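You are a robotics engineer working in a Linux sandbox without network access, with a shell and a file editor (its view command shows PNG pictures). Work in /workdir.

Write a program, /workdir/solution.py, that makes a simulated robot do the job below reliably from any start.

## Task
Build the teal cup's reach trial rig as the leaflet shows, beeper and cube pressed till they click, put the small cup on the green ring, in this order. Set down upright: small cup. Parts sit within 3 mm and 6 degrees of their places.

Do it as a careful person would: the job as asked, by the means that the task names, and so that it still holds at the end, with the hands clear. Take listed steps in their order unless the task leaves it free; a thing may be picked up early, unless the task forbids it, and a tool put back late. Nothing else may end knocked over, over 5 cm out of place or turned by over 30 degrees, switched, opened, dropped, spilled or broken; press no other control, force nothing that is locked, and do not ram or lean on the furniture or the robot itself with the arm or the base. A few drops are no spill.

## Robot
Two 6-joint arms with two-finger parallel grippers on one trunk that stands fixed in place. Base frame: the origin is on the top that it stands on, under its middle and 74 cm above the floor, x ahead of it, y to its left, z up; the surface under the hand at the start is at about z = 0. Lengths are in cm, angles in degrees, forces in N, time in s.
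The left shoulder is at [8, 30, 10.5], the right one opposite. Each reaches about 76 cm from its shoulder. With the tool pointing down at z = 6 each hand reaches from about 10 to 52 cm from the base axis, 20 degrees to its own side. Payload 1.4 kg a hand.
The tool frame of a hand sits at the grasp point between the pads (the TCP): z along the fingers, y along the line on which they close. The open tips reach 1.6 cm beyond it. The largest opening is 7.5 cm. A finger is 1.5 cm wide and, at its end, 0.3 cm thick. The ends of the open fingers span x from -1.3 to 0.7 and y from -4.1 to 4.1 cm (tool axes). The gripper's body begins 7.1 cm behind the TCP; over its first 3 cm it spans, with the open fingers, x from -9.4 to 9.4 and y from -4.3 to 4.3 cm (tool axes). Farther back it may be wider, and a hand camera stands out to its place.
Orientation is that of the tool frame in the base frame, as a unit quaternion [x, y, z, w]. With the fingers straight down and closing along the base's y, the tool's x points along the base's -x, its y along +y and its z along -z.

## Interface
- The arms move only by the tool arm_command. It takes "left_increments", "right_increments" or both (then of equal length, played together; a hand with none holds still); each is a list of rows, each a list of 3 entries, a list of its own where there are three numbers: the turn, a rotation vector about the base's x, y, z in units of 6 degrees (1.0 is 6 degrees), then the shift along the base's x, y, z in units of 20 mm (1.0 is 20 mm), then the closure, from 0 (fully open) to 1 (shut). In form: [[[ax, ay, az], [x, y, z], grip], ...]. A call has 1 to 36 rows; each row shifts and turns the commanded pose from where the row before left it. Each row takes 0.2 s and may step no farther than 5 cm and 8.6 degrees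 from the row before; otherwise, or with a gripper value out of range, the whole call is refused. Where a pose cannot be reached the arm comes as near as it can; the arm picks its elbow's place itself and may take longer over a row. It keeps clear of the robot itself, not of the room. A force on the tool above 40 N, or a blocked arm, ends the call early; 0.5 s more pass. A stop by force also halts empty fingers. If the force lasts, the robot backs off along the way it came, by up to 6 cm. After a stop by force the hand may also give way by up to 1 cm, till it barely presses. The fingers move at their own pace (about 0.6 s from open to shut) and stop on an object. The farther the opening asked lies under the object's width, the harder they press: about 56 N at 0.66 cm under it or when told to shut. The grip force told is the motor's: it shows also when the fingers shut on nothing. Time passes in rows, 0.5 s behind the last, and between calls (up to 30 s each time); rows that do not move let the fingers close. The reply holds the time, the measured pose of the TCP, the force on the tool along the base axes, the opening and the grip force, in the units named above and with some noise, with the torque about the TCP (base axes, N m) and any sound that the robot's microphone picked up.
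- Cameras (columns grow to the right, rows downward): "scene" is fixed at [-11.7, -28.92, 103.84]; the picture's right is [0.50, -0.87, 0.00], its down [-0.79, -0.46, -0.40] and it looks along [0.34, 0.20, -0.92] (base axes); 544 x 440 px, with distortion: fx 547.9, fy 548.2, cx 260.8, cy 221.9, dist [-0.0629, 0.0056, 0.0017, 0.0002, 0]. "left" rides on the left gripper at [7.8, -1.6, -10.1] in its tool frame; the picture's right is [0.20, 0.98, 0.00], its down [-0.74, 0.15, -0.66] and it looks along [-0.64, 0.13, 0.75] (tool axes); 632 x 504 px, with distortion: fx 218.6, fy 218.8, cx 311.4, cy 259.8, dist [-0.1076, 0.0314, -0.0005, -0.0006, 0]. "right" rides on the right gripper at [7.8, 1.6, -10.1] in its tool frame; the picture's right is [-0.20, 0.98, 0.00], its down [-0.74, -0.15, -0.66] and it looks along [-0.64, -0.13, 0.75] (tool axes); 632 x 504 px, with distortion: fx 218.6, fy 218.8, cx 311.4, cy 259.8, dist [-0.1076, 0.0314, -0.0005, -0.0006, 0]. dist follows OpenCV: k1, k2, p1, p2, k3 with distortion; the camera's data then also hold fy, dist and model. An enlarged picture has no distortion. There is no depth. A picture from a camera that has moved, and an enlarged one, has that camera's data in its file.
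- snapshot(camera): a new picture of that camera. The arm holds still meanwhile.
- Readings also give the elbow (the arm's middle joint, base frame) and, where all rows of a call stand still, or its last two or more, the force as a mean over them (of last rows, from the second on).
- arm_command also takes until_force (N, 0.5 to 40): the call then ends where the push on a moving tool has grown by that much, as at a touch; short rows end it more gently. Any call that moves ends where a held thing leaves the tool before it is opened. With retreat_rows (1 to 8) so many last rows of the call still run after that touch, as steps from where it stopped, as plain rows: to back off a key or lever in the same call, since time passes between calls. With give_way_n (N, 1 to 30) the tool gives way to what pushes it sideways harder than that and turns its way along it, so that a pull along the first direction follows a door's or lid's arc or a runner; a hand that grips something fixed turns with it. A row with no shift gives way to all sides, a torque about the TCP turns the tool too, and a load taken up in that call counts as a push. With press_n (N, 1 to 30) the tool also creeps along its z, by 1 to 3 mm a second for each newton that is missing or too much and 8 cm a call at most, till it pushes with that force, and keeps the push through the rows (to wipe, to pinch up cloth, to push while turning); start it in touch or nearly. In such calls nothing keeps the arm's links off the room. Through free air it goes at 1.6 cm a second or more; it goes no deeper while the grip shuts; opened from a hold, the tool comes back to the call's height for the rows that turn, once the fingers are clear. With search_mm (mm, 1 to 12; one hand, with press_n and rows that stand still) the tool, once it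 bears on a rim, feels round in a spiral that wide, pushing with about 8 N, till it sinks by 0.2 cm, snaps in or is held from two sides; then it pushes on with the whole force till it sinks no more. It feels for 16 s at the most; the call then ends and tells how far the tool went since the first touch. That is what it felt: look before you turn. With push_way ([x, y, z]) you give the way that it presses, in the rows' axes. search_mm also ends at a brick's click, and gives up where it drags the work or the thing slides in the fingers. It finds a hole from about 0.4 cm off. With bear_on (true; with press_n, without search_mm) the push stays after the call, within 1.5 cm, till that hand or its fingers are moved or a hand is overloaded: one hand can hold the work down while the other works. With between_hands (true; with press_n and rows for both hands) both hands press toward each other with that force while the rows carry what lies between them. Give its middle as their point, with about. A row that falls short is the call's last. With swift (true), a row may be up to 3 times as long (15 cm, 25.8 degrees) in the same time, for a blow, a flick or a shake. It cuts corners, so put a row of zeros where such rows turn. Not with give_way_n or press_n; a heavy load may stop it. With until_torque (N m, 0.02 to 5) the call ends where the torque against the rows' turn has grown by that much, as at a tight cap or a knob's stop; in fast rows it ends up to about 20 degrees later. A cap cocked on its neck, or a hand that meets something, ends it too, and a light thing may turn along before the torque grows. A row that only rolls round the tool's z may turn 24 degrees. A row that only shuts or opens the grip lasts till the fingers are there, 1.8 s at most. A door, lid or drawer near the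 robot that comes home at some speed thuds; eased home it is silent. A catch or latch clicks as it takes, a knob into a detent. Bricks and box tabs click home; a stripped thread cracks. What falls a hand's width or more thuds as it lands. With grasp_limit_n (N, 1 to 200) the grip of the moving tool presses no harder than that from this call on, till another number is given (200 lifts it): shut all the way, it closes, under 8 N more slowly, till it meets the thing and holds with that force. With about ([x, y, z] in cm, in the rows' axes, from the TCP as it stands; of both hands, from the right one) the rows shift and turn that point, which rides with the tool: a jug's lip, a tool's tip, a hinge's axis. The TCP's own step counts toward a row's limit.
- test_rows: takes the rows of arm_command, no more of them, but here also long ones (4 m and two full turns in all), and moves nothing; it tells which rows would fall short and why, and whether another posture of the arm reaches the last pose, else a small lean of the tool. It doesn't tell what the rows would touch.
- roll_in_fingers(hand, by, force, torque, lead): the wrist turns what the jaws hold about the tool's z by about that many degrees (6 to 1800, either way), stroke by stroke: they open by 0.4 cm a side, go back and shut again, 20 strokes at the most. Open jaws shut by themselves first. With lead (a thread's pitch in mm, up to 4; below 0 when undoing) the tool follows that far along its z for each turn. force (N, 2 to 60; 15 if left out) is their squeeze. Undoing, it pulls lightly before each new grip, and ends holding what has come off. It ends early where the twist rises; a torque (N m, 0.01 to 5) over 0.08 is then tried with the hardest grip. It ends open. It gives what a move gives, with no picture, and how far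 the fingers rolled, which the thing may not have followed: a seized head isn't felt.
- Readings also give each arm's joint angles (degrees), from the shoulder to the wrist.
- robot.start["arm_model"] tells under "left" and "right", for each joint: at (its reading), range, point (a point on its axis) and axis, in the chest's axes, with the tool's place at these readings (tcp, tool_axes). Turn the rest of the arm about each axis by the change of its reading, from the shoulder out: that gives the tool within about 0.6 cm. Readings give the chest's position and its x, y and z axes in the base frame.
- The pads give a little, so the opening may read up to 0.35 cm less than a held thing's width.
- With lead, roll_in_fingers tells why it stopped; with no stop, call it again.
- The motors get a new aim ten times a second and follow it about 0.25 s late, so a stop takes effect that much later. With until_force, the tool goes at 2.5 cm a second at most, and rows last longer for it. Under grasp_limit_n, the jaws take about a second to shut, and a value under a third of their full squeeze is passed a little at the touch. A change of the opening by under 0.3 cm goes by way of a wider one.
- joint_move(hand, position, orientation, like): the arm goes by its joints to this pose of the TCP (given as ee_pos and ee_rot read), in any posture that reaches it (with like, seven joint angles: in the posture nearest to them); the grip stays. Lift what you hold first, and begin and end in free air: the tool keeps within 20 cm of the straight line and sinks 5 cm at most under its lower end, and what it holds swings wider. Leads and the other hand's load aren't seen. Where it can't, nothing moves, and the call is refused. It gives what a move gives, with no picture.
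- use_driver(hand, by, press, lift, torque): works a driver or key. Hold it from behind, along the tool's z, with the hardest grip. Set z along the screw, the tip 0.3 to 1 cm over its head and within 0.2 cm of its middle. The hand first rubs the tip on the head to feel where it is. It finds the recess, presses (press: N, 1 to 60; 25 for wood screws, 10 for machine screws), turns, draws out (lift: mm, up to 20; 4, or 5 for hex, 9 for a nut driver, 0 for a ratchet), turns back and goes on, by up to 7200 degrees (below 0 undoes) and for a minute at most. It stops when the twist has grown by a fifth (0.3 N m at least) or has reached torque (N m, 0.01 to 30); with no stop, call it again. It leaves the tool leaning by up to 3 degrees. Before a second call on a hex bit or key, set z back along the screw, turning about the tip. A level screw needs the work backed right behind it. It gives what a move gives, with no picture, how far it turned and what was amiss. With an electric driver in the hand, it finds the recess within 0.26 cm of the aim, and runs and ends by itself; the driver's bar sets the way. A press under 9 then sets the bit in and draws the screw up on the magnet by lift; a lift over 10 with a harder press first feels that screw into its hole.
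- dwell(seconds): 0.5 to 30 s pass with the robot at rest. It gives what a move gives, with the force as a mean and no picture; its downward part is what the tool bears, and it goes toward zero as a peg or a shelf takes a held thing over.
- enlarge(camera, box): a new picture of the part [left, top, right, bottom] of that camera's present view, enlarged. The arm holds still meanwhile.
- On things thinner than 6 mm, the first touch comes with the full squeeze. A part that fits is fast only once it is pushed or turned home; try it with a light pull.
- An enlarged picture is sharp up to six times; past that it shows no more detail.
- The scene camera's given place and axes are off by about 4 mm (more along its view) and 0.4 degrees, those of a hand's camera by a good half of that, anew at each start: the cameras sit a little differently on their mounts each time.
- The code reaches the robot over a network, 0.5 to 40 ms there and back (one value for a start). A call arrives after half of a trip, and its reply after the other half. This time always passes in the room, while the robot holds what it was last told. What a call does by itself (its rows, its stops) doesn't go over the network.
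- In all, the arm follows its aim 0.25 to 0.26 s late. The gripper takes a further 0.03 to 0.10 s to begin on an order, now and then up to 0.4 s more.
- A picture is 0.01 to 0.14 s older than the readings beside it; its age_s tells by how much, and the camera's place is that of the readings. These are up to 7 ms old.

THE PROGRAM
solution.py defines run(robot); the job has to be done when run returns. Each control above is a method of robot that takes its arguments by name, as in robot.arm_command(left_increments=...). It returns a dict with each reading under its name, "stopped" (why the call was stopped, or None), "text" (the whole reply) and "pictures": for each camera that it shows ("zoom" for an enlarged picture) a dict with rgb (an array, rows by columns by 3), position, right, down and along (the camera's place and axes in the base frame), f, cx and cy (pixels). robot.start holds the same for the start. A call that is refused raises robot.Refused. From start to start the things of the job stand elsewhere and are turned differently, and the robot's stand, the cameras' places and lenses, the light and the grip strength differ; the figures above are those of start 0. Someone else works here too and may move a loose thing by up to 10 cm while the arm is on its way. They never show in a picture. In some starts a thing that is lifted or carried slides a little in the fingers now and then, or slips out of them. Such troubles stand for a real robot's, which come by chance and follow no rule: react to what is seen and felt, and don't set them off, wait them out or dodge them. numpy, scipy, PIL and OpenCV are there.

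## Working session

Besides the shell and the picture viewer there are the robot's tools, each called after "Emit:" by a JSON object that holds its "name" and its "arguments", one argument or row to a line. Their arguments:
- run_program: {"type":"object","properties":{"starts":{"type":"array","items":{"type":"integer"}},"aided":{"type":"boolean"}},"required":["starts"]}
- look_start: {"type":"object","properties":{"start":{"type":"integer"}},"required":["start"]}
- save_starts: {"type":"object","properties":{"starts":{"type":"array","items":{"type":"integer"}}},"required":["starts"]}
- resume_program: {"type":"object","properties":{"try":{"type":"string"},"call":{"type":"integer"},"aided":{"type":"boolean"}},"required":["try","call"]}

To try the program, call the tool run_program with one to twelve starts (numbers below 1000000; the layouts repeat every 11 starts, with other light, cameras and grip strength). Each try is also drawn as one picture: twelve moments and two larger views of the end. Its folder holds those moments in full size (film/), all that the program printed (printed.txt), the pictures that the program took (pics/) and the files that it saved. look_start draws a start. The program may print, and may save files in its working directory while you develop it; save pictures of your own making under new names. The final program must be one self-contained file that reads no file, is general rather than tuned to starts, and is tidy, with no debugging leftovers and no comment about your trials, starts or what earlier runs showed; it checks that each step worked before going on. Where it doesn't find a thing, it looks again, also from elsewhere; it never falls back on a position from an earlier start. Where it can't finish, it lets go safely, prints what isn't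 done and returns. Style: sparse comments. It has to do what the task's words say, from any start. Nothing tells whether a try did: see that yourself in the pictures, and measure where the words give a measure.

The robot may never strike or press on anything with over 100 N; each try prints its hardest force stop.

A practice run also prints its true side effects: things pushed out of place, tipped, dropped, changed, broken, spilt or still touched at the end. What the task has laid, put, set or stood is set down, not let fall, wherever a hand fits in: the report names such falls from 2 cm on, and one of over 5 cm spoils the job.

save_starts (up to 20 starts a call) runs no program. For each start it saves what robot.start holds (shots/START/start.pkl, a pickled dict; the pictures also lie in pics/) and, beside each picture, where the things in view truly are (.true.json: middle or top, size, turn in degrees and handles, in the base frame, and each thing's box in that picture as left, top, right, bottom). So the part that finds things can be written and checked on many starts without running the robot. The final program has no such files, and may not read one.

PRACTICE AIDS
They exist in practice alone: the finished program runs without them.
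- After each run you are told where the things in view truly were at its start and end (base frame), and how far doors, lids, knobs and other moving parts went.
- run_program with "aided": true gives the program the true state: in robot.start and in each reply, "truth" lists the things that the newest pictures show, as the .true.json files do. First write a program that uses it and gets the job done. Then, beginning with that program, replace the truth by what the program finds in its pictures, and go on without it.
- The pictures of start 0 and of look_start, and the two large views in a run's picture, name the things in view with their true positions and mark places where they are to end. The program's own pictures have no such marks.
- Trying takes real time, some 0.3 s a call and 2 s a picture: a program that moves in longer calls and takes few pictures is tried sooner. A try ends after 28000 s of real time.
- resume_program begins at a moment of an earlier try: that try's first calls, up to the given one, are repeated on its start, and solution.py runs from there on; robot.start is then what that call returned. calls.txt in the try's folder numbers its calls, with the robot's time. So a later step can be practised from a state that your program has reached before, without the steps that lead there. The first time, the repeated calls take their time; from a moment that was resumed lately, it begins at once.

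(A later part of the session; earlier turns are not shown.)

```bash
cd /workdir && cat src/c_vision.py src/d_arm.py
```

```text
# ---------------------------------------------------------------- fitting shapes to pictures

class View:
    """A picture with its lens. The pose that goes with it is kept apart, since it is estimated."""

    def __init__(self, picture):
        self.rgb = np.asarray(picture["rgb"], np.float32)
        self.tones = tone(cv2.GaussianBlur(self.rgb, (0, 0), 0.6))
        self.size = np.array(self.rgb.shape[1::-1])
        self.focal = np.array([picture["f"], picture.get("fy") or picture["f"]], float)
        self.centre = np.array([picture["cx"], picture["cy"]], float)
        self.dist = np.zeros(5) if picture.get("dist") is None else np.asarray(picture["dist"], float)
        self.told = frame(picture["position"])
        axes = np.array([picture["right"], picture["down"], picture["along"]], float).T
        self.told[:3, :3] = Rotation.from_matrix(axes).as_matrix()

    def project(self, local):
        xy = local[..., :2] / np.maximum(local[..., 2:], 0.2)
        x, y = xy[..., 0], xy[..., 1]
        k1, k2, p1, p2, k3 = self.dist
        r2 = np.minimum(x * x + y * y, 6.0)
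        radial = 1 + r2 * (k1 + r2 * (k2 + r2 * k3))
        bent = np.stack([x * radial + 2 * p1 * x * y + p2 * (r2 + 2 * x * x),
                         y * radial + p1 * (r2 + 2 * y * y) + 2 * p2 * x * y], -1)
        return bent * self.focal + self.centre

    def inside(self, local, border=4):
        pixels = self.project(local)
        return (local[..., 2] > 2) & (pixels > border).all(-1) & (pixels < self.size - 1 - border).all(-1)


class Outline:
    """Points on the visible edges of some things in one view, with the change of tone to be expected across each."""

    def __init__(self, view, camera, things, fitted, gap=7.0):
        self.view = view
        eye, to_camera = camera[:3, 3], inverse(camera)
        parts = []
        for k in fitted:
            thing = things[k]
            step = np.clip(gap * norm(thing.centre - eye) / view.focal[0], 0.15, thing.radius / 4)
            local_eye = apply(inverse(thing.pose), eye)
            edges = [e for solid in thing.solids for e in solid.edges(local_eye, step)]
            local = np.vstack([e[0] for e in edges])
            parts.append((local, apply(thing.pose, local), np.vstack([e[1] for e in edges]) @ thing.pose[:3, :3].T,
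                          np.full(len(local), k)))
        local, points, tangents, owner = (np.concatenate(p) for p in zip(*parts))
        reach = norm(points - eye)
        rays = (points - eye) / reach[:, None]
        across = np.cross(rays, tangents)
        keep = view.inside(apply(to_camera, points)) & (norm(across) > 0.15)
        keep[keep] = cast(things, eye, rays[keep])[0] > reach[keep] - 0.06
        local, points, tangents, owner, rays = local[keep], points[keep], tangents[keep], owner[keep], rays[keep]
        across = across[keep] / norm(across[keep])[:, None]
        depth, material, normal, _ = zip(*(cast(things, eye, rays + s * across / view.focal[0]) for s in (-1, 1)))
        shade = [np.c_[0.27 * (np.maximum(n[:, 2], 0) - 1), np.zeros((len(n), 2))] for n in normal]
        change = TONES[material[1]] + shade[1] - TONES[material[0]] - shade[0]
        same = material[0] == material[1]
        crease = ((normal[0] * normal[1]).sum(1) < 0.5) | (np.abs(depth[0] - depth[1]) > 0.6)
        unsigned = norm(change) < 0.15
        keep = (~same | crease) & (material[0] != MATERIAL["hand"]) & (material[1] != MATERIAL["hand"])
        keep &= ~unsigned | (material[0] == MATERIAL["metal"]) | (material[1] == MATERIAL["metal"])
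        change[unsigned] = [0.2, 0, 0]
        self.local, self.owner, self.change, self.unsigned = local[keep], owner[keep], change[keep], unsigned[keep]
        self.weight = np.where(same, 0.35, np.clip(norm(change) / 0.45, 0.35, 1.0))[keep]
        seen = apply(to_camera, points[keep])
        pixels = view.project(seen)
        along = view.project(seen + 0.01 * tangents[keep] @ camera[:3, :3]) - pixels
        self.along = along / norm(along)[:, None]
        self.normal = self.along[:, ::-1] * [-1, 1]
        side = view.project(seen + 0.01 * across[keep] @ camera[:3, :3]) - pixels
        self.normal *= np.sign((side * self.normal).sum(1))[:, None]
        self.locate(camera, things)

    def locate(self, camera, things):
        """Pixels of the points, and how they move with the points."""
        self.points = np.zeros_like(self.local)
        for k in np.unique(self.owner):
            self.points[self.owner == k] = apply(things[k].pose, self.local[self.owner == k])
        seen = apply(inverse(camera), self.points)
        self.pixels = self.view.project(seen)
        self.slope = np.stack([self.view.project(seen + 1e-3 * axis) - self.pixels for axis in camera[:3, :3]], -1) / 1e-3

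    def strips(self, image, reach, sideways):
        offsets = np.arange(-reach, reach + 1)
        at = (self.pixels[:, None, None] + sideways[:, None, None] * self.along[:, None, None]
              + offsets[:, None] * self.normal[:, None, None]).astype(np.float32)
        flat = at.reshape(-1, len(offsets), 2)
        rows = [cv2.remap(image, part, None, cv2.INTER_LINEAR, borderMode=cv2.BORDER_REPLICATE)
                for part in np.array_split(flat, len(flat) // 30000 + 1)]
        return np.concatenate(rows).reshape(at.shape[:3] + (3,))

    def response(self, strips):
        """How well each place on the strips shows the expected edge: 1 is its full contrast."""
        step = strips[..., 3:, :] - strips[..., :-3, :]
        step = (step[..., 1:, :] + step[..., :-1, :]) / 2
        size = norm(self.change)[:, None, None]
        match = np.einsum("nabc,nc->nab", step, self.change.astype(np.float32)) / size
        match[self.unsigned] = np.abs(match[self.unsigned])
        stray = np.sqrt(np.maximum((step ** 2).sum(-1) - match ** 2, 0))
        return (match - 0.35 * stray) / size

    def field(self, reach):
        """Edge evidence around each point, for trying many poses at once."""
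        self.stride = max(3, reach // 6)
        sideways = np.arange(-(reach // self.stride), reach // self.stride + 1) * float(self.stride)
        response = self.response(self.strips(self.view.tones, reach + 2, sideways))
        crest = response >= maximum_filter1d(response, 3, axis=-1)
        return (np.clip((response - 0.1) / 0.35, 0, 1) * crest).astype(np.float32)

    def match(self, reach):
        """Picks the likeliest edge across each point, to a fraction of a pixel."""
        sideways = np.array([-1.5, 0.0, 1.5])
        response = self.response(self.strips(self.view.tones, reach + 4, sideways).mean(1, keepdims=True))[:, 0]
        offsets = np.arange(-reach - 2, reach + 3)
        crest = (response >= maximum_filter1d(response, 3, axis=-1)) & (np.abs(offsets) <= reach)
        merit = np.clip(response - 0.1, 0, 0.7) * crest * np.exp(-(offsets / (reach + 1.0)) ** 2)
        best, rows = np.clip(merit.argmax(1), 2, len(offsets) - 3), np.arange(len(merit))
        self.quality = np.clip((response[rows, best] - 0.12) / 0.25, 0, 1) * (merit.max(1) > 0)
        raw = self.strips(self.view.rgb, reach + 4, sideways).mean(1)
        around = raw[rows[:, None], best[:, None] + np.arange(5 + 2) - 1]
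        direction = around[:, 5] - around[:, 1]
        rise = np.einsum("nkc,nc->nk", np.diff(around, axis=1), direction)
        rise = np.maximum(rise - 0.3 * rise.max(1, keepdims=True), 0) + 1e-6
        fine = (rise * (np.arange(6) - 2.5)).sum(1) / rise.sum(1)
        self.target = self.pixels + (offsets[best] + fine)[:, None] * self.normal

    def error(self):
        return ((self.target - self.pixels) * self.normal).sum(1)


class Fit:
    """Adjusts a camera's pose and the poses of things until their edges lie on those in the camera's pictures.

    shared maps "camera" and some things to 6 x n matrices: their twists for n common errors of one sigma.
    own maps things to such matrices, or just sigmas, for errors of their own.
    Things that are not in used only hide others.
    """

    def __init__(self, views, camera, things, used, shared, own):
        self.views, self.things = views, things
        self.used = [k for k, thing in enumerate(things) if thing in used]
        self.first = {"camera": camera, **{thing: thing.pose for thing in things}}
        own = {key: np.diag(m)[:, m > 0] if m.ndim == 1 else m for key, m in own.items()}
        self.common = start = max([m.shape[1] for m in shared.values()], default=0)
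        size = start + sum(m.shape[1] for m in own.values())
        self.doubt = {key: np.zeros((6, size)) for key in {**shared, **own}}
        for key, matrix in shared.items():
            self.doubt[key][:, :self.common] = matrix
        for key, matrix in own.items():
            self.doubt[key][:, start:start + matrix.shape[1]] = matrix
            start += matrix.shape[1]
        self.found, self.information = [], np.eye(size)
        self.set(np.zeros(size))

    def set(self, state):
        self.state = state
        moved = {key: nudged(pose, self.doubt[key] @ state) if key in self.doubt else pose for key, pose in self.first.items()}
        self.camera = moved["camera"]
        for thing in self.things:
            by = thing.carrier
            thing.pose = moved[thing] if by not in moved else moved[by] @ inverse(self.first[by]) @ moved[thing]

    def undo(self):
        self.set(0 * self.state)

    def jacobian(self, outline, direction):
        pull = np.einsum("ni,nij->nj", direction, outline.slope)
        J = np.zeros((len(pull), len(self.state)))
        for key, matrix in self.doubt.items():
            along = np.array([key in (thing, thing.carrier) for thing in self.things])[outline.owner]
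            rows, pivot, sign = (~along, self.camera[:3, 3], -1) if key == "camera" else (along, key.place, 1)
            J[rows] += sign * np.c_[pull[rows], np.cross(outline.points[rows] - pivot, pull[rows])] @ matrix
        return J

    def search(self, tries=3000):
        """A particle search over all that is in doubt, in the first view."""
        outline = Outline(self.views[0], self.camera, self.things, self.used, 10.0)
        if len(outline.owner) < 8:
            return self
        across, along = (self.jacobian(outline, d) for d in (outline.normal, outline.along))
        sigma = np.percentile(norm(across), 80)
        _, effect, basis = np.linalg.svd(across, full_matrices=False)
        basis = basis[:max(1, (effect > 0.3 * len(across) ** 0.5).sum())]
        across, along = ((J @ basis.T).astype(np.float32) for J in (across, along))
        reach = int(np.clip(3 * sigma + 3, 6, 70))
        field = outline.field(reach)
        rows = np.arange(len(field)) * field[0].size
        random = np.random.default_rng(1)
        states = random.normal(size=(tries, len(basis))) * 1.2
        states[0] = 0
        scale = 0.4
        while True:
            slack = max(1.0, sigma * scale * 0.7)
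            pooled = cv2.GaussianBlur(maximum_filter1d(field, 2 * int(round(slack)) + 1, axis=-1).reshape(-1, field.shape[2]),
                                      (2 * int(slack) + 1, 1), 0).ravel()
            moves = states.astype(np.float32)
            i = np.clip(np.rint(moves @ along.T / outline.stride) + field.shape[1] // 2, 0, field.shape[1] - 1)
            j = np.clip(np.rint(moves @ across.T) + reach, 0, 2 * reach)
            score = pooled[rows + (i * field.shape[2] + j).astype(int)] @ outline.weight / outline.weight.sum()
            order = np.argsort(0.002 * (states ** 2).sum(1) - score)
            if sigma * scale < 0.7:
                break
            elite = states[order[:tries // 30]]
            states = np.repeat(elite, 20, axis=0)
            states = np.vstack([elite, states + random.normal(size=states.shape) * scale * random.uniform(0.3, 1, (len(states), 1))])
            scale *= 0.65
        self.set(self.state + states[order[0]] @ basis)
        return self

    def refine(self, reaches=(6, 4, 3, 2)):
        for reach in reaches:
            outlines = (Outline(view, self.camera, self.things, self.used) for view in self.views)
            self.found = [outline for outline in outlines if len(outline.owner)]
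            for outline in self.found:
                outline.match(reach)
            for _ in range(4):
                information, gradient = np.eye(len(self.state)), -self.state
                for outline in self.found:
                    J, error = self.jacobian(outline, outline.normal), outline.error()
                    weight = 0.5 * outline.weight * outline.quality / (1 + (error / (0.3 * reach)) ** 2) ** 1.5
                    information = information + J.T @ (J * weight[:, None])
                    gradient = gradient + J.T @ (weight * error)
                self.information = information
                self.set(self.state + np.linalg.solve(information, gradient))
                for outline in self.found:
                    outline.locate(self.camera, self.things)
        return self

    def support(self, thing):
        """The share of a thing's expected edges that the pictures show, and how many were expected."""
        total = agreed = 0.0
        for outline in self.found:
            rows = outline.owner == self.things.index(thing)
            total += outline.weight[rows].sum()
            agreed += (outline.weight * outline.quality * np.exp(-(outline.error() / 1.5) ** 2))[rows].sum()
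        return agreed / max(total, 1e-6), total


def surface_marks(things):
    """Points spread over the visible faces of things, with their normals, materials and weights."""
    middle = np.mean([thing.centre for thing in things], axis=0)
    random, found = np.random.default_rng(2), []
    for way in ((0, 0.1, 1), (1, 0, 0.7), (-1, 0, 0.7), (0, 1, 0.7), (0, -1, 0.7)):
        eye = middle + 40 * np.array(way)
        aims = np.vstack([apply(t.pose, random.uniform(t.low, t.high, (900, 3))) for t in things]) - eye
        rays = aims / norm(aims)[:, None]
        distance, material, normal, owner = cast(things, eye, rays)
        found.append(np.c_[eye + distance[:, None] * rays, normal, material][owner >= 0])
    found = random.permutation(np.vstack(found))
    plain = [m for m in np.unique(found[:, 6]) if m not in (MATERIAL["slot"], MATERIAL["lining"])]
    kinds = [m for m in plain if (found[:, 6] == m).mean() > 0.03]
    found = np.vstack([found[found[:, 6] == m][:120 // max(3, len(kinds))] for m in kinds])
    return found[:, :3], found[:, 3:6], found[:, 6].astype(int)


def paint_maps(view, camera, known):
    """How likely each pixel is to show each paint, judged against the table; known things are left blank."""
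    grid = np.stack(np.meshgrid(np.arange(10, 42), np.arange(-70, 25), [0]), -1).reshape(-1, 3)
    seen = apply(inverse(camera), grid)
    column, row = view.project(seen[view.inside(seen)]).astype(int).T
    table = view.tones[row, column]
    table = table[(table[:, 2] > 0.25) & (table[:, 0] > np.percentile(table[:, 0], 40))] if len(table) > 50 else []
    tones = view.tones + (TONES[MATERIAL["wood"]] - np.median(table, axis=0) if len(table) > 20 else 0)
    leeway = [0.3, 0.16, 0.16] + np.abs(TONES) * [0, 0.15, 0.15]
    odds = np.stack([1 / (1 + (((tones - t) / w) ** 2).sum(-1)) ** 2 for t, w in zip(TONES, leeway)])
    maps = odds / odds.max(0) * np.minimum(1, 6 * np.sqrt(odds))
    for solid, pose in ((s, thing.pose) for thing in known for s in thing.solids):
        corners = apply(inverse(camera) @ pose, solid.corners)
        if (corners[:, 2] > 1).all():
            blank = cv2.fillConvexPoly(np.zeros(maps.shape[1:], np.uint8), cv2.convexHull(view.project(corners).astype(np.int32)), 1)
            maps[:, blank > 0] = 0.15
    return maps.astype(np.float32)


def likely_poses(view, camera, maps, things, low, high, count):
    """The planar poses between low and high (x, y, height, yaw) at which a group of things best matches the paint maps.

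    A single thing's paint must also end at its outline.
    """
    points, normals, paints = surface_marks(things)
    random, to_camera = np.random.default_rng(3), inverse(camera)
    first = things[0]
    signs = np.stack(np.meshgrid(*[[-1, 0, 1]] * 3), -1).reshape(-1, 3)
    halo = first.middle + signs[norm(signs) > 1] * ((first.high - first.low) / 2 + 0.35)
    marks = np.vstack([points, apply(first.pose, halo)]).astype(np.float32)
    any_paint = maps[np.unique(paints)].max(0)

    def score(states):
        poses = to_camera @ nudged(np.eye(4), np.c_[states[:, :3], np.zeros((len(states), 2)), states[:, 3] * DEG])
        turned = np.swapaxes(poses[:, :3, :3], 1, 2).astype(np.float32)
        seen = marks @ turned + poses[:, None, :3, 3].astype(np.float32)
        column, row = np.moveaxis(np.clip(view.project(seen), 0, view.size - 1).astype(int), -1, 0)
        inside, n = view.inside(seen, 1), len(points)
        facing = (normals.astype(np.float32) @ turned * seen[:, :n]).sum(-1) < 0
        match = np.where(inside[:, :n], maps[paints, row[:, :n], column[:, :n]], 0.15) * facing
        total = np.mean([match[:, paints == m].sum(1) / (facing[:, paints == m].sum(1) + 1) for m in np.unique(paints)], axis=0)
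        if len(things) == 1:
            eye = inverse(poses @ first.pose)[:, None, :3, 3]
            a, b = (first.low - eye) / (halo - eye), (first.high - eye) / (halo - eye)
            clear = np.minimum(a, b).max(-1) > np.maximum(a, b).min(-1)
            spill = np.where(inside[:, n:], any_paint[row[:, n:], column[:, n:]], 0.5) * clear
            total *= 1 - 0.6 * (spill.sum(1) + 1) / (clear.sum(1) + 2)
        return total

    states = random.uniform(low, high, (int(np.prod(high[:2] - low[:2]) * 8), 4))
    scores = np.concatenate([score(part) for part in np.array_split(states, 8)])
    for step in (1.2, 0.8, 0.5, 0.3, 0.2, 0.15):
        best = np.argsort(-scores)[:300]
        tried = np.clip(states[best, None] + random.normal(size=(len(best), 12, 4)) * [step, step, 0, 10 * step], low, high)
        tried[:, 0] = states[best]
        results = score(tried.reshape(-1, 4)).reshape(len(best), -1)
        states, scores = tried[np.arange(len(best)), results.argmax(1)], results.max(1)
    chosen = []
    for k in np.argsort(-scores):
        if len(chosen) < count and scores[k] > 0.25 and all(norm(states[k, :2] - states[j, :2]) > 2 for j in chosen):
            chosen.append(k)
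    return [(frame(states[k, :3], states[k, 3]), scores[k]) for k in chosen]


# ---------------------------------------------------------------- the arm

JOINTS = [0, 1, 3, 4, 5, 6]
TRAIL = np.array([0.16, 0.15, 0.45, 0.34, 0.33, 0.31])      # degrees by which friction lets a joint trail its command
SHOULDER_TRAIL = np.array([0, 0.06, 0, 0, 0, 0])            # and more for each N m on the shoulder
STIFFNESS = np.array([80, 80, 80, 10, 10, 10]) * DEG        # N m per degree
LOADS = np.triu(np.tile([1.3, 1.0, 0.5, 1.0], (4, 1))) * 0.0981

# What the readings don't show: joint offsets, sag per N m, the foot's place, and a remainder that changes with posture.
OFFSET, SAG, FOOT, REST = slice(0, 6), slice(6, 10), slice(10, 16), slice(16, 22)
ERROR_MEAN = np.r_[np.zeros(6), 0.05, -0.1, 0.6, 0.65, np.zeros(12)]
ERROR_SIGMA = np.r_[np.full(6, 2.0), 0.15, 0.2, 0.4, 0.5, spread(0.5, 0.7), spread(0.15, 0.35)]


def reading_pose(reply, hand="right"):
    T = frame(reply[hand + "_ee_pos"])
    T[:3, :3] = Rotation.from_quat(reply[hand + "_ee_rot"]).as_matrix()
    return T


def increments(poses, closure):
    steps = twist_between(poses[:-1], poses[1:])
    return [[(step[3:] / DEG / 6).tolist(), (step[:3] / 2).tolist(), float(closure)] for step in steps]


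class Kinematics:
    """Joint angles are in degrees, as read; all methods also take stacks of them."""

    def __init__(self, start):
        model, chest = start["arm_model"]["right"], np.array(start["chest position"])
        self.home = np.array(model["at"])[JOINTS]
        self.low, self.high = (np.array(model["range"])[JOINTS] + [1.2, -1.2]).T
        self.points, self.axes = np.array(model["point"])[JOINTS] + chest, np.array(model["axis"])[JOINTS]
        self.axes /= norm(self.axes)[:, None]
        self.tool = frame(np.array(model["tcp"]) + chest)
        self.tool[:3, :3] = Rotation.from_matrix(np.transpose(model["tool_axes"])).as_matrix()
        self.error = ERROR_MEAN.copy()

    def chain(self, q):
        """The joints' places and axes, and the tool's pose, as the robot reckons them."""
        links = np.zeros(q.shape + (4, 4)) + np.eye(4)
        links[..., :3, :3] = turn(self.axes * (q - self.home)[..., None] * DEG)
        links[..., :3, 3] = self.points - apply(links, self.points)
        for j in range(1, 6):
            links[..., j, :, :] = links[..., j - 1, :, :] @ links[..., j, :, :]
        return apply(links, self.points), (links[..., :3, :3] @ self.axes[..., None])[..., 0], links[..., 5, :, :] @ self.tool

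    def torque(self, q):
        """What the arm's weight puts on its four middle joints."""
        points, axes, T = self.chain(q)
        masses = np.concatenate([(points[..., 1:4, :] + points[..., 2:5, :]) / 2, apply(T, [-4, 0, -12])[..., None, :]], -2)
        levers = masses[..., None, :, :] - points[..., 1:5, None, :]
        return ((np.cross(UP, levers) * axes[..., 1:5, None, :]).sum(-1) * LOADS).sum(-1)

    def true_chain(self, q, error=None):
        """The joints' places and axes, and the tool's pose, where they really are."""
        error = self.error if error is None else error
        bent = q + error[..., OFFSET]
        bent[..., 1:5] += error[..., SAG] * self.torque(q)
        points, axes, T = self.chain(bent)
        foot = nudged(frame(self.points[0]), error[..., FOOT]) @ frame(-self.points[0])
        return apply(foot[..., None, :, :], points), axes @ np.swapaxes(foot[..., :3, :3], -1, -2), nudged(foot @ T, error[..., REST])

    def pose(self, q, error=None):
        return self.true_chain(q, error)[2]

    @staticmethod
    def jacobian(points, axes, at):
        return np.swapaxes(np.concatenate([np.cross(axes, at[..., None, :] - points), axes], -1), -1, -2) * DEG

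    def solve(self, targets, tip=(0, 0, 0), start=None):
        """Joint angles for tool poses, and how far they miss. Out of reach, the tool leans to keep its point tip in place."""
        shift = frame(tip)
        targets = targets @ shift
        if start is None:
            way = targets[..., :2, 3] - self.points[0, :2]
            bearing = np.arctan2(way[..., 1], way[..., 0]) / DEG
            yaw = np.arctan2(-targets[..., 0, 1], targets[..., 1, 1]) / DEG
            start = np.stack(np.broadcast_arrays(bearing, 20.0, 90.0, 70.0, 90.0, wrap(bearing - yaw)), -1)
        q = np.clip(start + np.zeros(targets.shape[:-2] + (6,)), self.low, self.high)
        weight = np.array([1, 1, 1, 2.5, 2.5, 6])
        for _ in range(25):
            points, axes, T = self.true_chain(q)
            miss = twist_between(T @ shift, targets)
            J = self.jacobian(points, axes, apply(T, tip)) * weight[:, None]
            push = ((miss * weight)[..., None] * J).sum(-2)
            free = ~((q >= self.high) & (push > 0) | (q <= self.low) & (push < 0))
            J = J * free[..., None, :]
            step = np.linalg.solve(np.swapaxes(J, -1, -2) @ J + 1e-5 * np.eye(6), (push * free)[..., None])[..., 0]
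            if np.abs(step).max() < 0.005:
                break
            q = np.clip(q + step / np.maximum(1, np.abs(step).max(-1, keepdims=True) / 20), self.low, self.high)
        return q, norm(miss[..., :3]) + 10 * norm(miss[..., 3:])


class Arm(Kinematics):
    """Moves the right arm, allowing for the friction in its soft joints."""

    SUBSETS = (np.arange(1, 64)[:, None] >> np.arange(6)) & 1

    def __init__(self, robot):
        super().__init__(robot.start)
        self.robot, self.closure, self.clicked = robot, 0.0, False
        self.read(robot.start)
        self.aim, self.bias = self.q.copy(), np.array([0, 0, -0.3, 0.15, 0, 0])

    def read(self, reply):
        """Joint angles from all the rounded readings together."""
        q = np.array(reply["right_joint angles"])[JOINTS]
        points, axes, T = self.chain(q)
        noise = spread(0.012, 0.06)
        J = self.jacobian(points, axes, T[:3, 3]) / noise[:, None]
        self.q = q + np.linalg.solve(J.T @ J + np.eye(6) / 0.035 ** 2, J.T @ (twist_between(T, reading_pose(reply)) / noise))
        self.opening, self.stopped = reply["right_grip_width"], reply.get("stopped")
        self.clicked |= any(word in str(reply.get("heard")) for word in ("snap", "click"))

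    @property
    def now(self):
        return self.pose(self.q)

    def command(self, aims, stride=3.0, rests=1, **options):
        """Leads the commanded joint angles through aims."""
        rows = [self.aim]
        for aim in aims:
            between = self.chain(np.linspace(rows[-1], aim, 9))[2]
            steps = twist_between(between[:-1], between[1:])
            count = np.ceil(8 * max(norm(steps[:, :3]).max() / stride, norm(steps[:, 3:]).max() / DEG / min(7.5, 2.5 * stride), 1e-6))
            rows.extend(np.linspace(rows[-1], aim, int(count) + 1)[1:])
        rows = np.array(rows + rows[-1:] * rests)
        for first in range(0, len(rows) - 1, 36):
            part = rows[first:first + 37]
            self.read(self.robot.arm_command(right_increments=increments(self.chain(part)[2], self.closure), **options))
            self.aim = part[-1]
            if self.stopped:
                self.aim = self.q + self.bias
                return

    def follow(self, path, stride=3.0, free=True, rests=1, learning=0.6):
        """Moves through joint angles, with each command far enough ahead to overcome friction."""
        path = np.clip(path, self.low, self.high)
        steps = np.diff(np.vstack([self.q, path]), axis=0)
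        leads = np.sign(steps) * (np.abs(steps) > 0.02) * (TRAIL + SHOULDER_TRAIL * np.abs(self.torque(path)[:, :1]))
        self.command(path + self.bias + leads, stride, rests)
        if free and self.stopped:
            raise Trouble(f"the arm was stopped: {self.stopped}")
        if free:
            self.bias += learning * np.clip(path[-1] - self.q, -1, 1) * (leads[-1] != 0)

    def straight(self, target, tip=(0, 0, 0), stride=1.5, free=True):
        """Moves the tool's point tip along a straight line."""
        start = self.now @ frame(tip)
        twist = twist_between(start, target @ frame(tip))
        count = int(np.ceil(max(norm(twist[:3]) / stride, norm(twist[3:]) / DEG / 4, 1e-6)))
        shares = np.r_[0.05 / max(norm(twist[:3]), 0.5), np.arange(1, count + 1) / count]
        poses = nudged(start, shares[:, None] * twist) @ inverse(frame(tip))
        self.follow(self.solve(poses, tip, self.q)[0], 1.2 * stride, free)

    def nudge(self, target, tip, tolerance, free=True):
        """One step toward a nearby pose by the fewest joints that will do, since each joint that slips adds scatter."""
        points, axes, T = self.true_chain(self.q)
        miss = twist_between(T @ frame(tip), target @ frame(tip)) / tolerance
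        J = self.jacobian(points, axes, apply(T, tip)) / tolerance[:, None] * self.SUBSETS[:, None]
        steps = np.linalg.solve(np.swapaxes(J, 1, 2) @ J + 0.05 * np.eye(6), (miss @ J)[..., None])[..., 0]
        steps = np.clip(self.q + steps, self.low, self.high) * self.SUBSETS - self.q * self.SUBSETS
        cost = norm(miss - (J @ steps[..., None])[..., 0]) ** 2 + 0.07 ** 2 * (J ** 2).sum((1, 2))
        self.follow([self.q + steps[cost.argmin()]], 0.5, free, rests=3, learning=0.35)

    def settle(self, target, tip, tolerance, tries=7):
        """Works the tool to within tolerance of a nearby pose, or of the nearest that it can reach."""
        target = self.pose(self.solve(target, tip, self.q)[0])
        for attempt in range(tries + 1):
            miss = norm(twist_between(self.now @ frame(tip), target @ frame(tip)) / tolerance)
            if miss < 1 + 0.1 * attempt or attempt == tries or self.clicked:
                return
            self.nudge(target, tip, tolerance)

    def push(self, force, tip, seconds=0.4):
        """Bears on what the tool's point tip touches with that force, and with none in other directions."""
        points, axes, T = self.true_chain(self.q)
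        torque = np.asarray(force) @ self.jacobian(points, axes, apply(T, tip))[:3] / DEG / 100
        aim = np.clip(self.q + self.bias + torque / STIFFNESS, self.low - 1, self.high + 1)
        self.command([aim], 1.0, int(seconds / 0.2))

    def jaws(self, opening, **options):
        self.closure = np.clip(1 - opening / 7.5, 0, 1)
        self.command([], rests=2, **options)
```

```bash
cd /workdir && cat src/e_world.py src/f_plan.py
```

```text
# ---------------------------------------------------------------- what is where

ANCHORS = {"base": slice(22, 25), "board": slice(25, 28)}
PLANAR = [0, 1, 5]
WORK_AREA = np.array([[7.0, -75.0], [41.0, 28.0]])
IN_HAND = spread([0.15, 0.03, 0.15], [0.3, 1.5, 0.3])
ENOUGH = dict(base=0.5, board=0.0, beeper=0.4, post=0.35, screen=0.4, rail=0.4, cube=0.35, cup=0.25)


def planar(shift, yaw):
    return spread([shift, shift, 0], [0, 0, yaw])


class World:
    """The things on the table and the arm's errors, kept up to date by a Kalman filter on fits to hand camera pictures."""

    def __init__(self, robot, arm):
        self.robot, self.arm = robot, arm
        self.things, self.held, self.grip = {}, None, None
        self.covariance = np.diag(np.r_[ERROR_SIGMA, np.full(6, 1e-4)] ** 2)
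        self.last_q, self.views = arm.q, [View(robot.start["pictures"]["right"])]
        self.eye = inverse(reading_pose(robot.start)) @ self.views[0].told

    @property
    def camera(self):
        return self.arm.now @ self.eye

    def calibrate(self, views):
        """Finds where the camera really sits on the hand, from the fingers in its pictures."""
        tool, solids = tool_frame((0, 0, 50)), hand_shape(self.arm.opening, paint="dark")
        fingers = Thing("fingers", tool, solids[:2] + solids[3:5] + solids[6:])
        fit = Fit(views, tool @ self.eye, [fingers], [fingers], {"camera": np.diag(spread(0.2, 0.2))}, {}).search().refine()
        if fit.support(fingers)[0] > 0.3:
            self.eye = inverse(tool) @ fit.camera

    def take(self, thing):
        thing.carrier, self.held, self.grip = "camera", thing, inverse(self.arm.now) @ thing.pose

    def leave(self, carrier=None):
        self.carry()
        self.held.carrier, self.held = carrier, None

    def carry(self):
        if self.held:
            self.held.pose = self.arm.now @ self.grip

    def put(self, thing, pose):
        for rider in self.things.values():
            if rider.carrier is thing:
                rider.pose = pose @ inverse(thing.pose) @ rider.pose
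        thing.pose = pose

    def unsettle(self, name, shift, yaw):
        self.covariance[ANCHORS[name], ANCHORS[name]] += np.diag(planar(shift, yaw)[PLANAR] ** 2)

    def ground(self, place):
        for name, top in (("board", BOARD_TOP), ("base", PLATE_TOP)):
            under = self.things.get(name)
            if under and (np.abs(apply(inverse(under.pose), place)[:2]) < under.high[:2]).all():
                return top
        return 0.0

    def snapshot(self):
        kept = 0.97 * np.exp(-norm(self.arm.q - self.last_q) / 30)
        self.arm.error[REST] *= kept
        self.covariance[REST] *= kept
        self.covariance[:, REST] *= kept
        self.covariance[REST, REST] += np.diag((1 - kept ** 2) * ERROR_SIGMA[REST] ** 2)
        self.last_q, self.views = self.arm.q, [View(self.robot.snapshot(camera="right")["pictures"]["right"])]

    def enlarge(self, points):
        """Adds an enlarged picture of these points to the latest snapshot."""
        view = self.views[0]
        pixels = np.clip(view.project(apply(inverse(self.camera), points)), 0, view.size)
        low, high = pixels.min(0), pixels.max(0)
        size = view.size * np.clip(((high - low + 24) / view.size).max(), 0.2, 0.7)
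        corner = np.clip((low + high - size) / 2, 0, view.size - size)
        reply = self.robot.enlarge(camera="right", box=[int(v) for v in (*corner, *(corner + size))])
        self.views.append(View(reply["pictures"]["zoom"]))

    def hand(self):
        return Thing("hand", self.arm.now, hand_shape(self.arm.opening, 0.08), "camera")

    def fit(self, used, own):
        """A fit to the latest pictures, ready to be run, with the filter's doubts as its shared errors."""
        self.carry()
        root = np.linalg.cholesky(self.covariance + 1e-12 * np.eye(28))
        probes = self.arm.pose(np.tile(self.arm.q, (22, 1)), self.arm.error + 1e-4 * np.eye(22)) @ self.eye
        shared = {"camera": twist_between(self.camera, probes).T / 1e-4 @ root[:22]}
        shared.update({self.things[name]: np.eye(6)[:, PLANAR] @ root[rows] for name, rows in ANCHORS.items() if name in self.things})
        fit = Fit(self.views, self.camera, [*self.things.values(), self.hand()], used, shared, own)
        fit.root = root
        return fit

    def accept(self, fit):
        self.arm.error = self.arm.error + fit.root[:22] @ fit.state[:28]
        self.arm.error[REST] += twist_between(self.arm.now, fit.camera @ inverse(self.eye))
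        self.covariance = fit.root @ np.linalg.inv(fit.information)[:28, :28] @ fit.root.T
        if self.held:
            self.grip = inverse(self.arm.now) @ self.held.pose

    @staticmethod
    def shows(fit, thing):
        share, count = fit.support(thing)
        return count > 8 and share >= ENOUGH[thing.kind]

    def check(self, needed, own, helpers=(), search=True):
        """Refits things near where they should be. Returns those that the pictures don't bear out; then nothing is changed."""
        fit = self.fit([*needed, *helpers], own)
        fit = fit.search().refine() if search else fit.refine((8, 5, 3, 2))
        missing = [thing for thing in needed if not self.shows(fit, thing)]
        if missing:
            fit.undo()
        else:
            self.accept(fit)
        return missing

    def take_bearings(self, without):
        """Corrects the camera's pose by the things that are still where they were."""
        marks = [t for t in self.things.values() if t is not self.held and without not in (t, t.carrier) and t.kind != "cup"]
        fit = self.fit(marks, {t: planar(0.05, 0.3) for t in marks if t.kind not in ANCHORS}).search().refine()
        share, count = np.transpose([fit.support(t) for t in marks])
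        self.accept(fit) if share @ count > 0.45 * max(count.sum(), 40) else fit.undo()
        return self

    def in_hand(self, scale=1.0):
        """The ways in which the held thing may have shifted between the pads."""
        axes = self.arm.now[:3, :3]
        return np.block([[axes, np.cross(axes.T, axes @ self.grip[:3, 3]).T], [np.zeros((3, 3)), axes]]) * IN_HAND * scale

    def follow_slide(self):
        """Finds in the latest snapshot how far the held thing has slid down between the pads."""
        first, down, results = self.grip, self.arm.now[2, :3] * [-1, 0, -1], []
        for slide in 0.3 * np.arange(-1, 11):
            self.grip = frame(slide * down) @ first
            fit = self.fit([self.held], {self.held: self.in_hand(0.8)}).refine((4, 2))
            share, count = fit.support(self.held)
            results.append((share * (count > 8) - 0.04 * (slide != 0), slide))
        share, slide = max(results)
        self.grip = frame(slide * down * (share > 0.7 * ENOUGH[self.held.kind])) @ first
        self.carry()

    def seek(self, thing, group=None):
        """Searches the whole snapshot for a thing standing upright, or for the group of things that stand on it."""
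        group = group or [thing]
        kept = {t: t.pose for t in self.things.values()}, self.covariance.copy()
        others = [t for t in self.things.values() if t not in group and t.carrier is not thing and t.kind not in ANCHORS]
        maps = paint_maps(self.views[0], self.camera, others + [self.hand()])
        at_origin = [Thing(t.name, inverse(thing.pose) @ t.pose) for t in group]
        bounds = np.c_[WORK_AREA, [0, 0 if thing.kind in ANCHORS else BOARD_TOP], [-180, 180]]
        if thing.kind in ANCHORS:
            self.unsettle(thing.name, 0.8, 3.0)
            own = {t: planar(0.1, 0.5) for t in group if t is not thing}
        else:
            own = {thing: planar(0.8, 6.0)}
        results = []
        for pose, _ in likely_poses(self.views[0], self.camera, maps, at_origin, *bounds, 5):
            pose[2, 3] = 0 if thing.kind in ANCHORS else self.ground(pose[:3, 3])
            self.put(thing, pose)
            fit = self.fit(group + [thing], own).search().refine()
            if sum(self.shows(fit, t) for t in group) > len(group) / 2:
                results.append((np.mean([fit.support(t)[0] for t in group]), fit, fit.state))
            for t, old in kept[0].items():
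                t.pose = old
            if results and results[-1][0] > 0.65:
                break
        if not results:
            self.covariance = kept[1]
            return False
        _, fit, state = max(results, key=lambda result: result[0])
        fit.set(state)
        self.accept(fit)
        return True


# ---------------------------------------------------------------- keeping clear

ROUND = ("beeper", "cup")
# Middle and half sizes of what is not surveyed: the robot's own feet and mast, the table, and its far side.
FIXTURES = [((0, 0, 0), (5.5, 5.5, 3)), ((0, 0, 0), (2, 2, 90)), ((6, -30, 0), (4.5, 4.5, 12)), ((6, 30, 0), (6, 6, 40)),
            ((0, 0, -5), (200, 200, 5)), ((60, 0, 0), (19, 200, 8)), ((65, 0, 0), (20, 200, 27))]


def hand_balls(opening):
    """The gripper and its camera as balls in the tool frame: x, y, z, radius."""
    balls = [(x, y, -7.7, 1.6) for x in (-8.5, -5.9, -3.1, -0.5) for y in (-3, 0, 3)]
    balls += [(-8, 0, -10, 2.2), (-4.4, 0, -11, 3.4), (-4.4, 0, -14, 3.6), (-4.4, 0, -17.5, 4.0)]
    balls += [(8.1, 1.6, -10.6, 2.1), (4.5, 1.2, -11.2, 1.2), (2.3, 0.8, -11.4, 1.2), (0, 0.5, -11.7, 1.2)]
    for z in (1.35, 0.4, -0.8, -2.0, -3.2, -4.4, -5.8):
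        front, inner, outer = (np.interp(-z, -FINGER[:, 0], FINGER[:, k]) for k in (1, 3, 4))
        radius = max(0.25, (outer - inner) / 2)
        heel = np.interp(z, (-4.8, 1.56), (-9.9, -0.5))
        balls += [(x, side * (opening / 2 + inner + radius), z, radius) for side in (-1, 1)
                  for x in np.linspace(front - radius, heel + radius, int((front - heel) / 1.6) + 2)]
    return np.array(balls)


def hull_points(thing):
    counts = np.ceil((thing.high - thing.low) / 1.8).astype(int) + 1
    points = np.stack(np.meshgrid(*map(np.linspace, thing.low, thing.high, counts)), -1).reshape(-1, 3)
    points = points[((points == thing.low) | (points == thing.high)).any(1)]
    if thing.kind in ROUND:
        points[:, :2] /= np.maximum(1, norm(points[:, :2]) / thing.high[0])[:, None]
    return points


class Planner:
    def __init__(self, arm, world):
        self.arm, self.world = arm, world

    def boxes(self, without):
        """Obstacles as boxes: frames, half sizes and the rounding of their upright edges."""
        boxes = [(frame(middle), half, 0) for middle, half in FIXTURES]
        for thing in self.world.things.values():
            if thing is not self.world.held and thing is not without:
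                for part in thing.solids if thing.kind in ANCHORS else [thing]:
                    low, high = (thing.low, thing.high) if part is thing else (part.corners.min(0), part.corners.max(0))
                    rounded = thing.kind in ROUND or isinstance(part, Tube)
                    boxes.append((thing.pose @ frame((low + high) / 2), (high - low) / 2, rounded * (high - low)[0] / 2))
        return [np.array(column, np.float32) for column in zip(*boxes)]

    def clearances(self, q, opening, without=None):
        """For a stack of postures, how far the arm and what it holds stay from each obstacle."""
        balls = hand_balls(opening)
        if self.world.held:
            load = apply(self.world.grip, hull_points(self.world.held))
            balls = np.vstack([balls, np.c_[load, np.zeros(len(load))]])
        points, _, T = self.arm.true_chain(q)
        links = np.concatenate([np.linspace(points[:, 2], points[:, 3], 6, axis=1), points[:, 4:5]], 1)
        centres = np.concatenate([apply(T[:, None], balls[:, :3]), links], 1).astype(np.float32)
        radii = np.r_[balls[:, 3], np.full(links.shape[1], 3.8)]
        gaps = []
        for pose, half, rounding in zip(*self.boxes(without)):
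            out = np.abs((centres - pose[:3, 3]) @ pose[:3, :3]) - half
            side = np.hypot(*np.maximum(out[..., :2] + rounding, 0).T).T - rounding + np.minimum(out[..., :2].max(-1) + rounding, 0)
            gap = np.hypot(np.maximum(side, 0), np.maximum(out[..., 2], 0)) + np.minimum(np.maximum(side, out[..., 2]), 0)
            gaps.append((gap - radii).min(1))
        return np.transpose(gaps)

    def rate(self, poses, opening, tip=(0, 0, 0), without=None):
        """Postures for tool poses, and a cost for falling short, nearing a joint's limit or crowding something."""
        q, miss = self.arm.solve(poses, tip)
        margin = np.minimum(q - self.arm.low, self.arm.high - q)
        gaps = self.clearances(q.reshape(-1, 6), opening, without).reshape(miss.shape + (-1,))
        crowding = (np.maximum(1.3 - gaps, 0) ** 2).sum(-1) + 20 * np.maximum(0.15 - gaps, 0).max(-1)
        return q, 3 * miss + (np.maximum(1 - margin / 8, 0) ** 2).sum(-1) + crowding

    def route(self, goal, opening):
        """Joint angles that lead to goal clear of everything: straight there if possible, else by one or two detours."""
        start = self.arm.q
        needed = np.minimum(self.clearances(np.array([start, goal]), opening).min(0), 1.8) - 0.2

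        def shortfall(path):
            ends = np.vstack([start, path])
            samples = np.vstack([np.linspace(a, b, int(np.abs(b - a).max() / 2) + 3) for a, b in zip(ends, ends[1:])])
            return (needed - self.clearances(samples, opening)).max()

        best = shortfall([goal]), [goal]
        if best[0] <= 0:
            return best[1]
        random = np.random.default_rng(4)
        shares = np.sort(random.choice([0, 0, 0.25, 0.5, 0.75, 1, 1], (400, 2)), axis=1)
        poses = self.arm.pose(start + shares[..., None] * (goal - start))
        scale = random.uniform(0.1, 1, (400, 1, 1))
        shifts = (random.normal(size=(400, 1, 6)) + 0.4 * random.normal(size=(400, 2, 6))) * scale * spread([7, 7, 0], [0, 0, 15])
        shifts[..., 2] = np.maximum(random.uniform(8, 27, (400, 1)) - poses[..., 2, 3], 0)
        vias, _ = self.arm.solve(nudged(poses, shifts), start=start + shares[..., None] * (goal - start))
        paths = np.concatenate([vias, np.tile(goal, (400, 1, 1))], 1)
        free = (self.clearances(vias.reshape(-1, 6), opening) >= needed).all(1).reshape(-1, 2).all(1)
        length = norm(np.diff(paths, axis=1, prepend=np.tile(start, (400, 1, 1)))).sum(1)
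        for path in paths[free][np.argsort(length[free])]:
            best = min(best, (shortfall(path), path), key=lambda pair: pair[0])
            if best[0] <= 0:
                break
        if best[0] > 0.7:
            raise Trouble("no clear way was found for the arm")
        return best[1]

    def viewpoints(self, spot):
        """Postures from which the hand camera looks down on a spot, best first and each from another side."""
        poses = np.array([tool_frame((0, 0, height + spot[2] / 2), yaw, lean)
                          for yaw in range(-90, 121, 30) for lean in (-10, 0, 15, 30, 45) for height in (17.5, 21)])
        eyes, rays = apply(poses, self.world.eye[:3, 3]) - spot[2] * UP, poses[:, :3, :3] @ np.array([-0.2, 0, 1])
        poses[:, :2, 3] = spot[:2] - (eyes - rays * eyes[:, 2:] / rays[:, 2:])[:, :2]
        q, cost = self.rate(poses, self.arm.opening)
        cost = (cost + norm(q - self.arm.q) / 150 + norm(rays[:, :2]) + 0.5 * np.abs(poses[:, 0, 1])).reshape(8, -1)
        q = q.reshape(8, -1, 6)[np.arange(8), cost.argmin(1)]
        return q[np.argsort(cost.min(1))]
```

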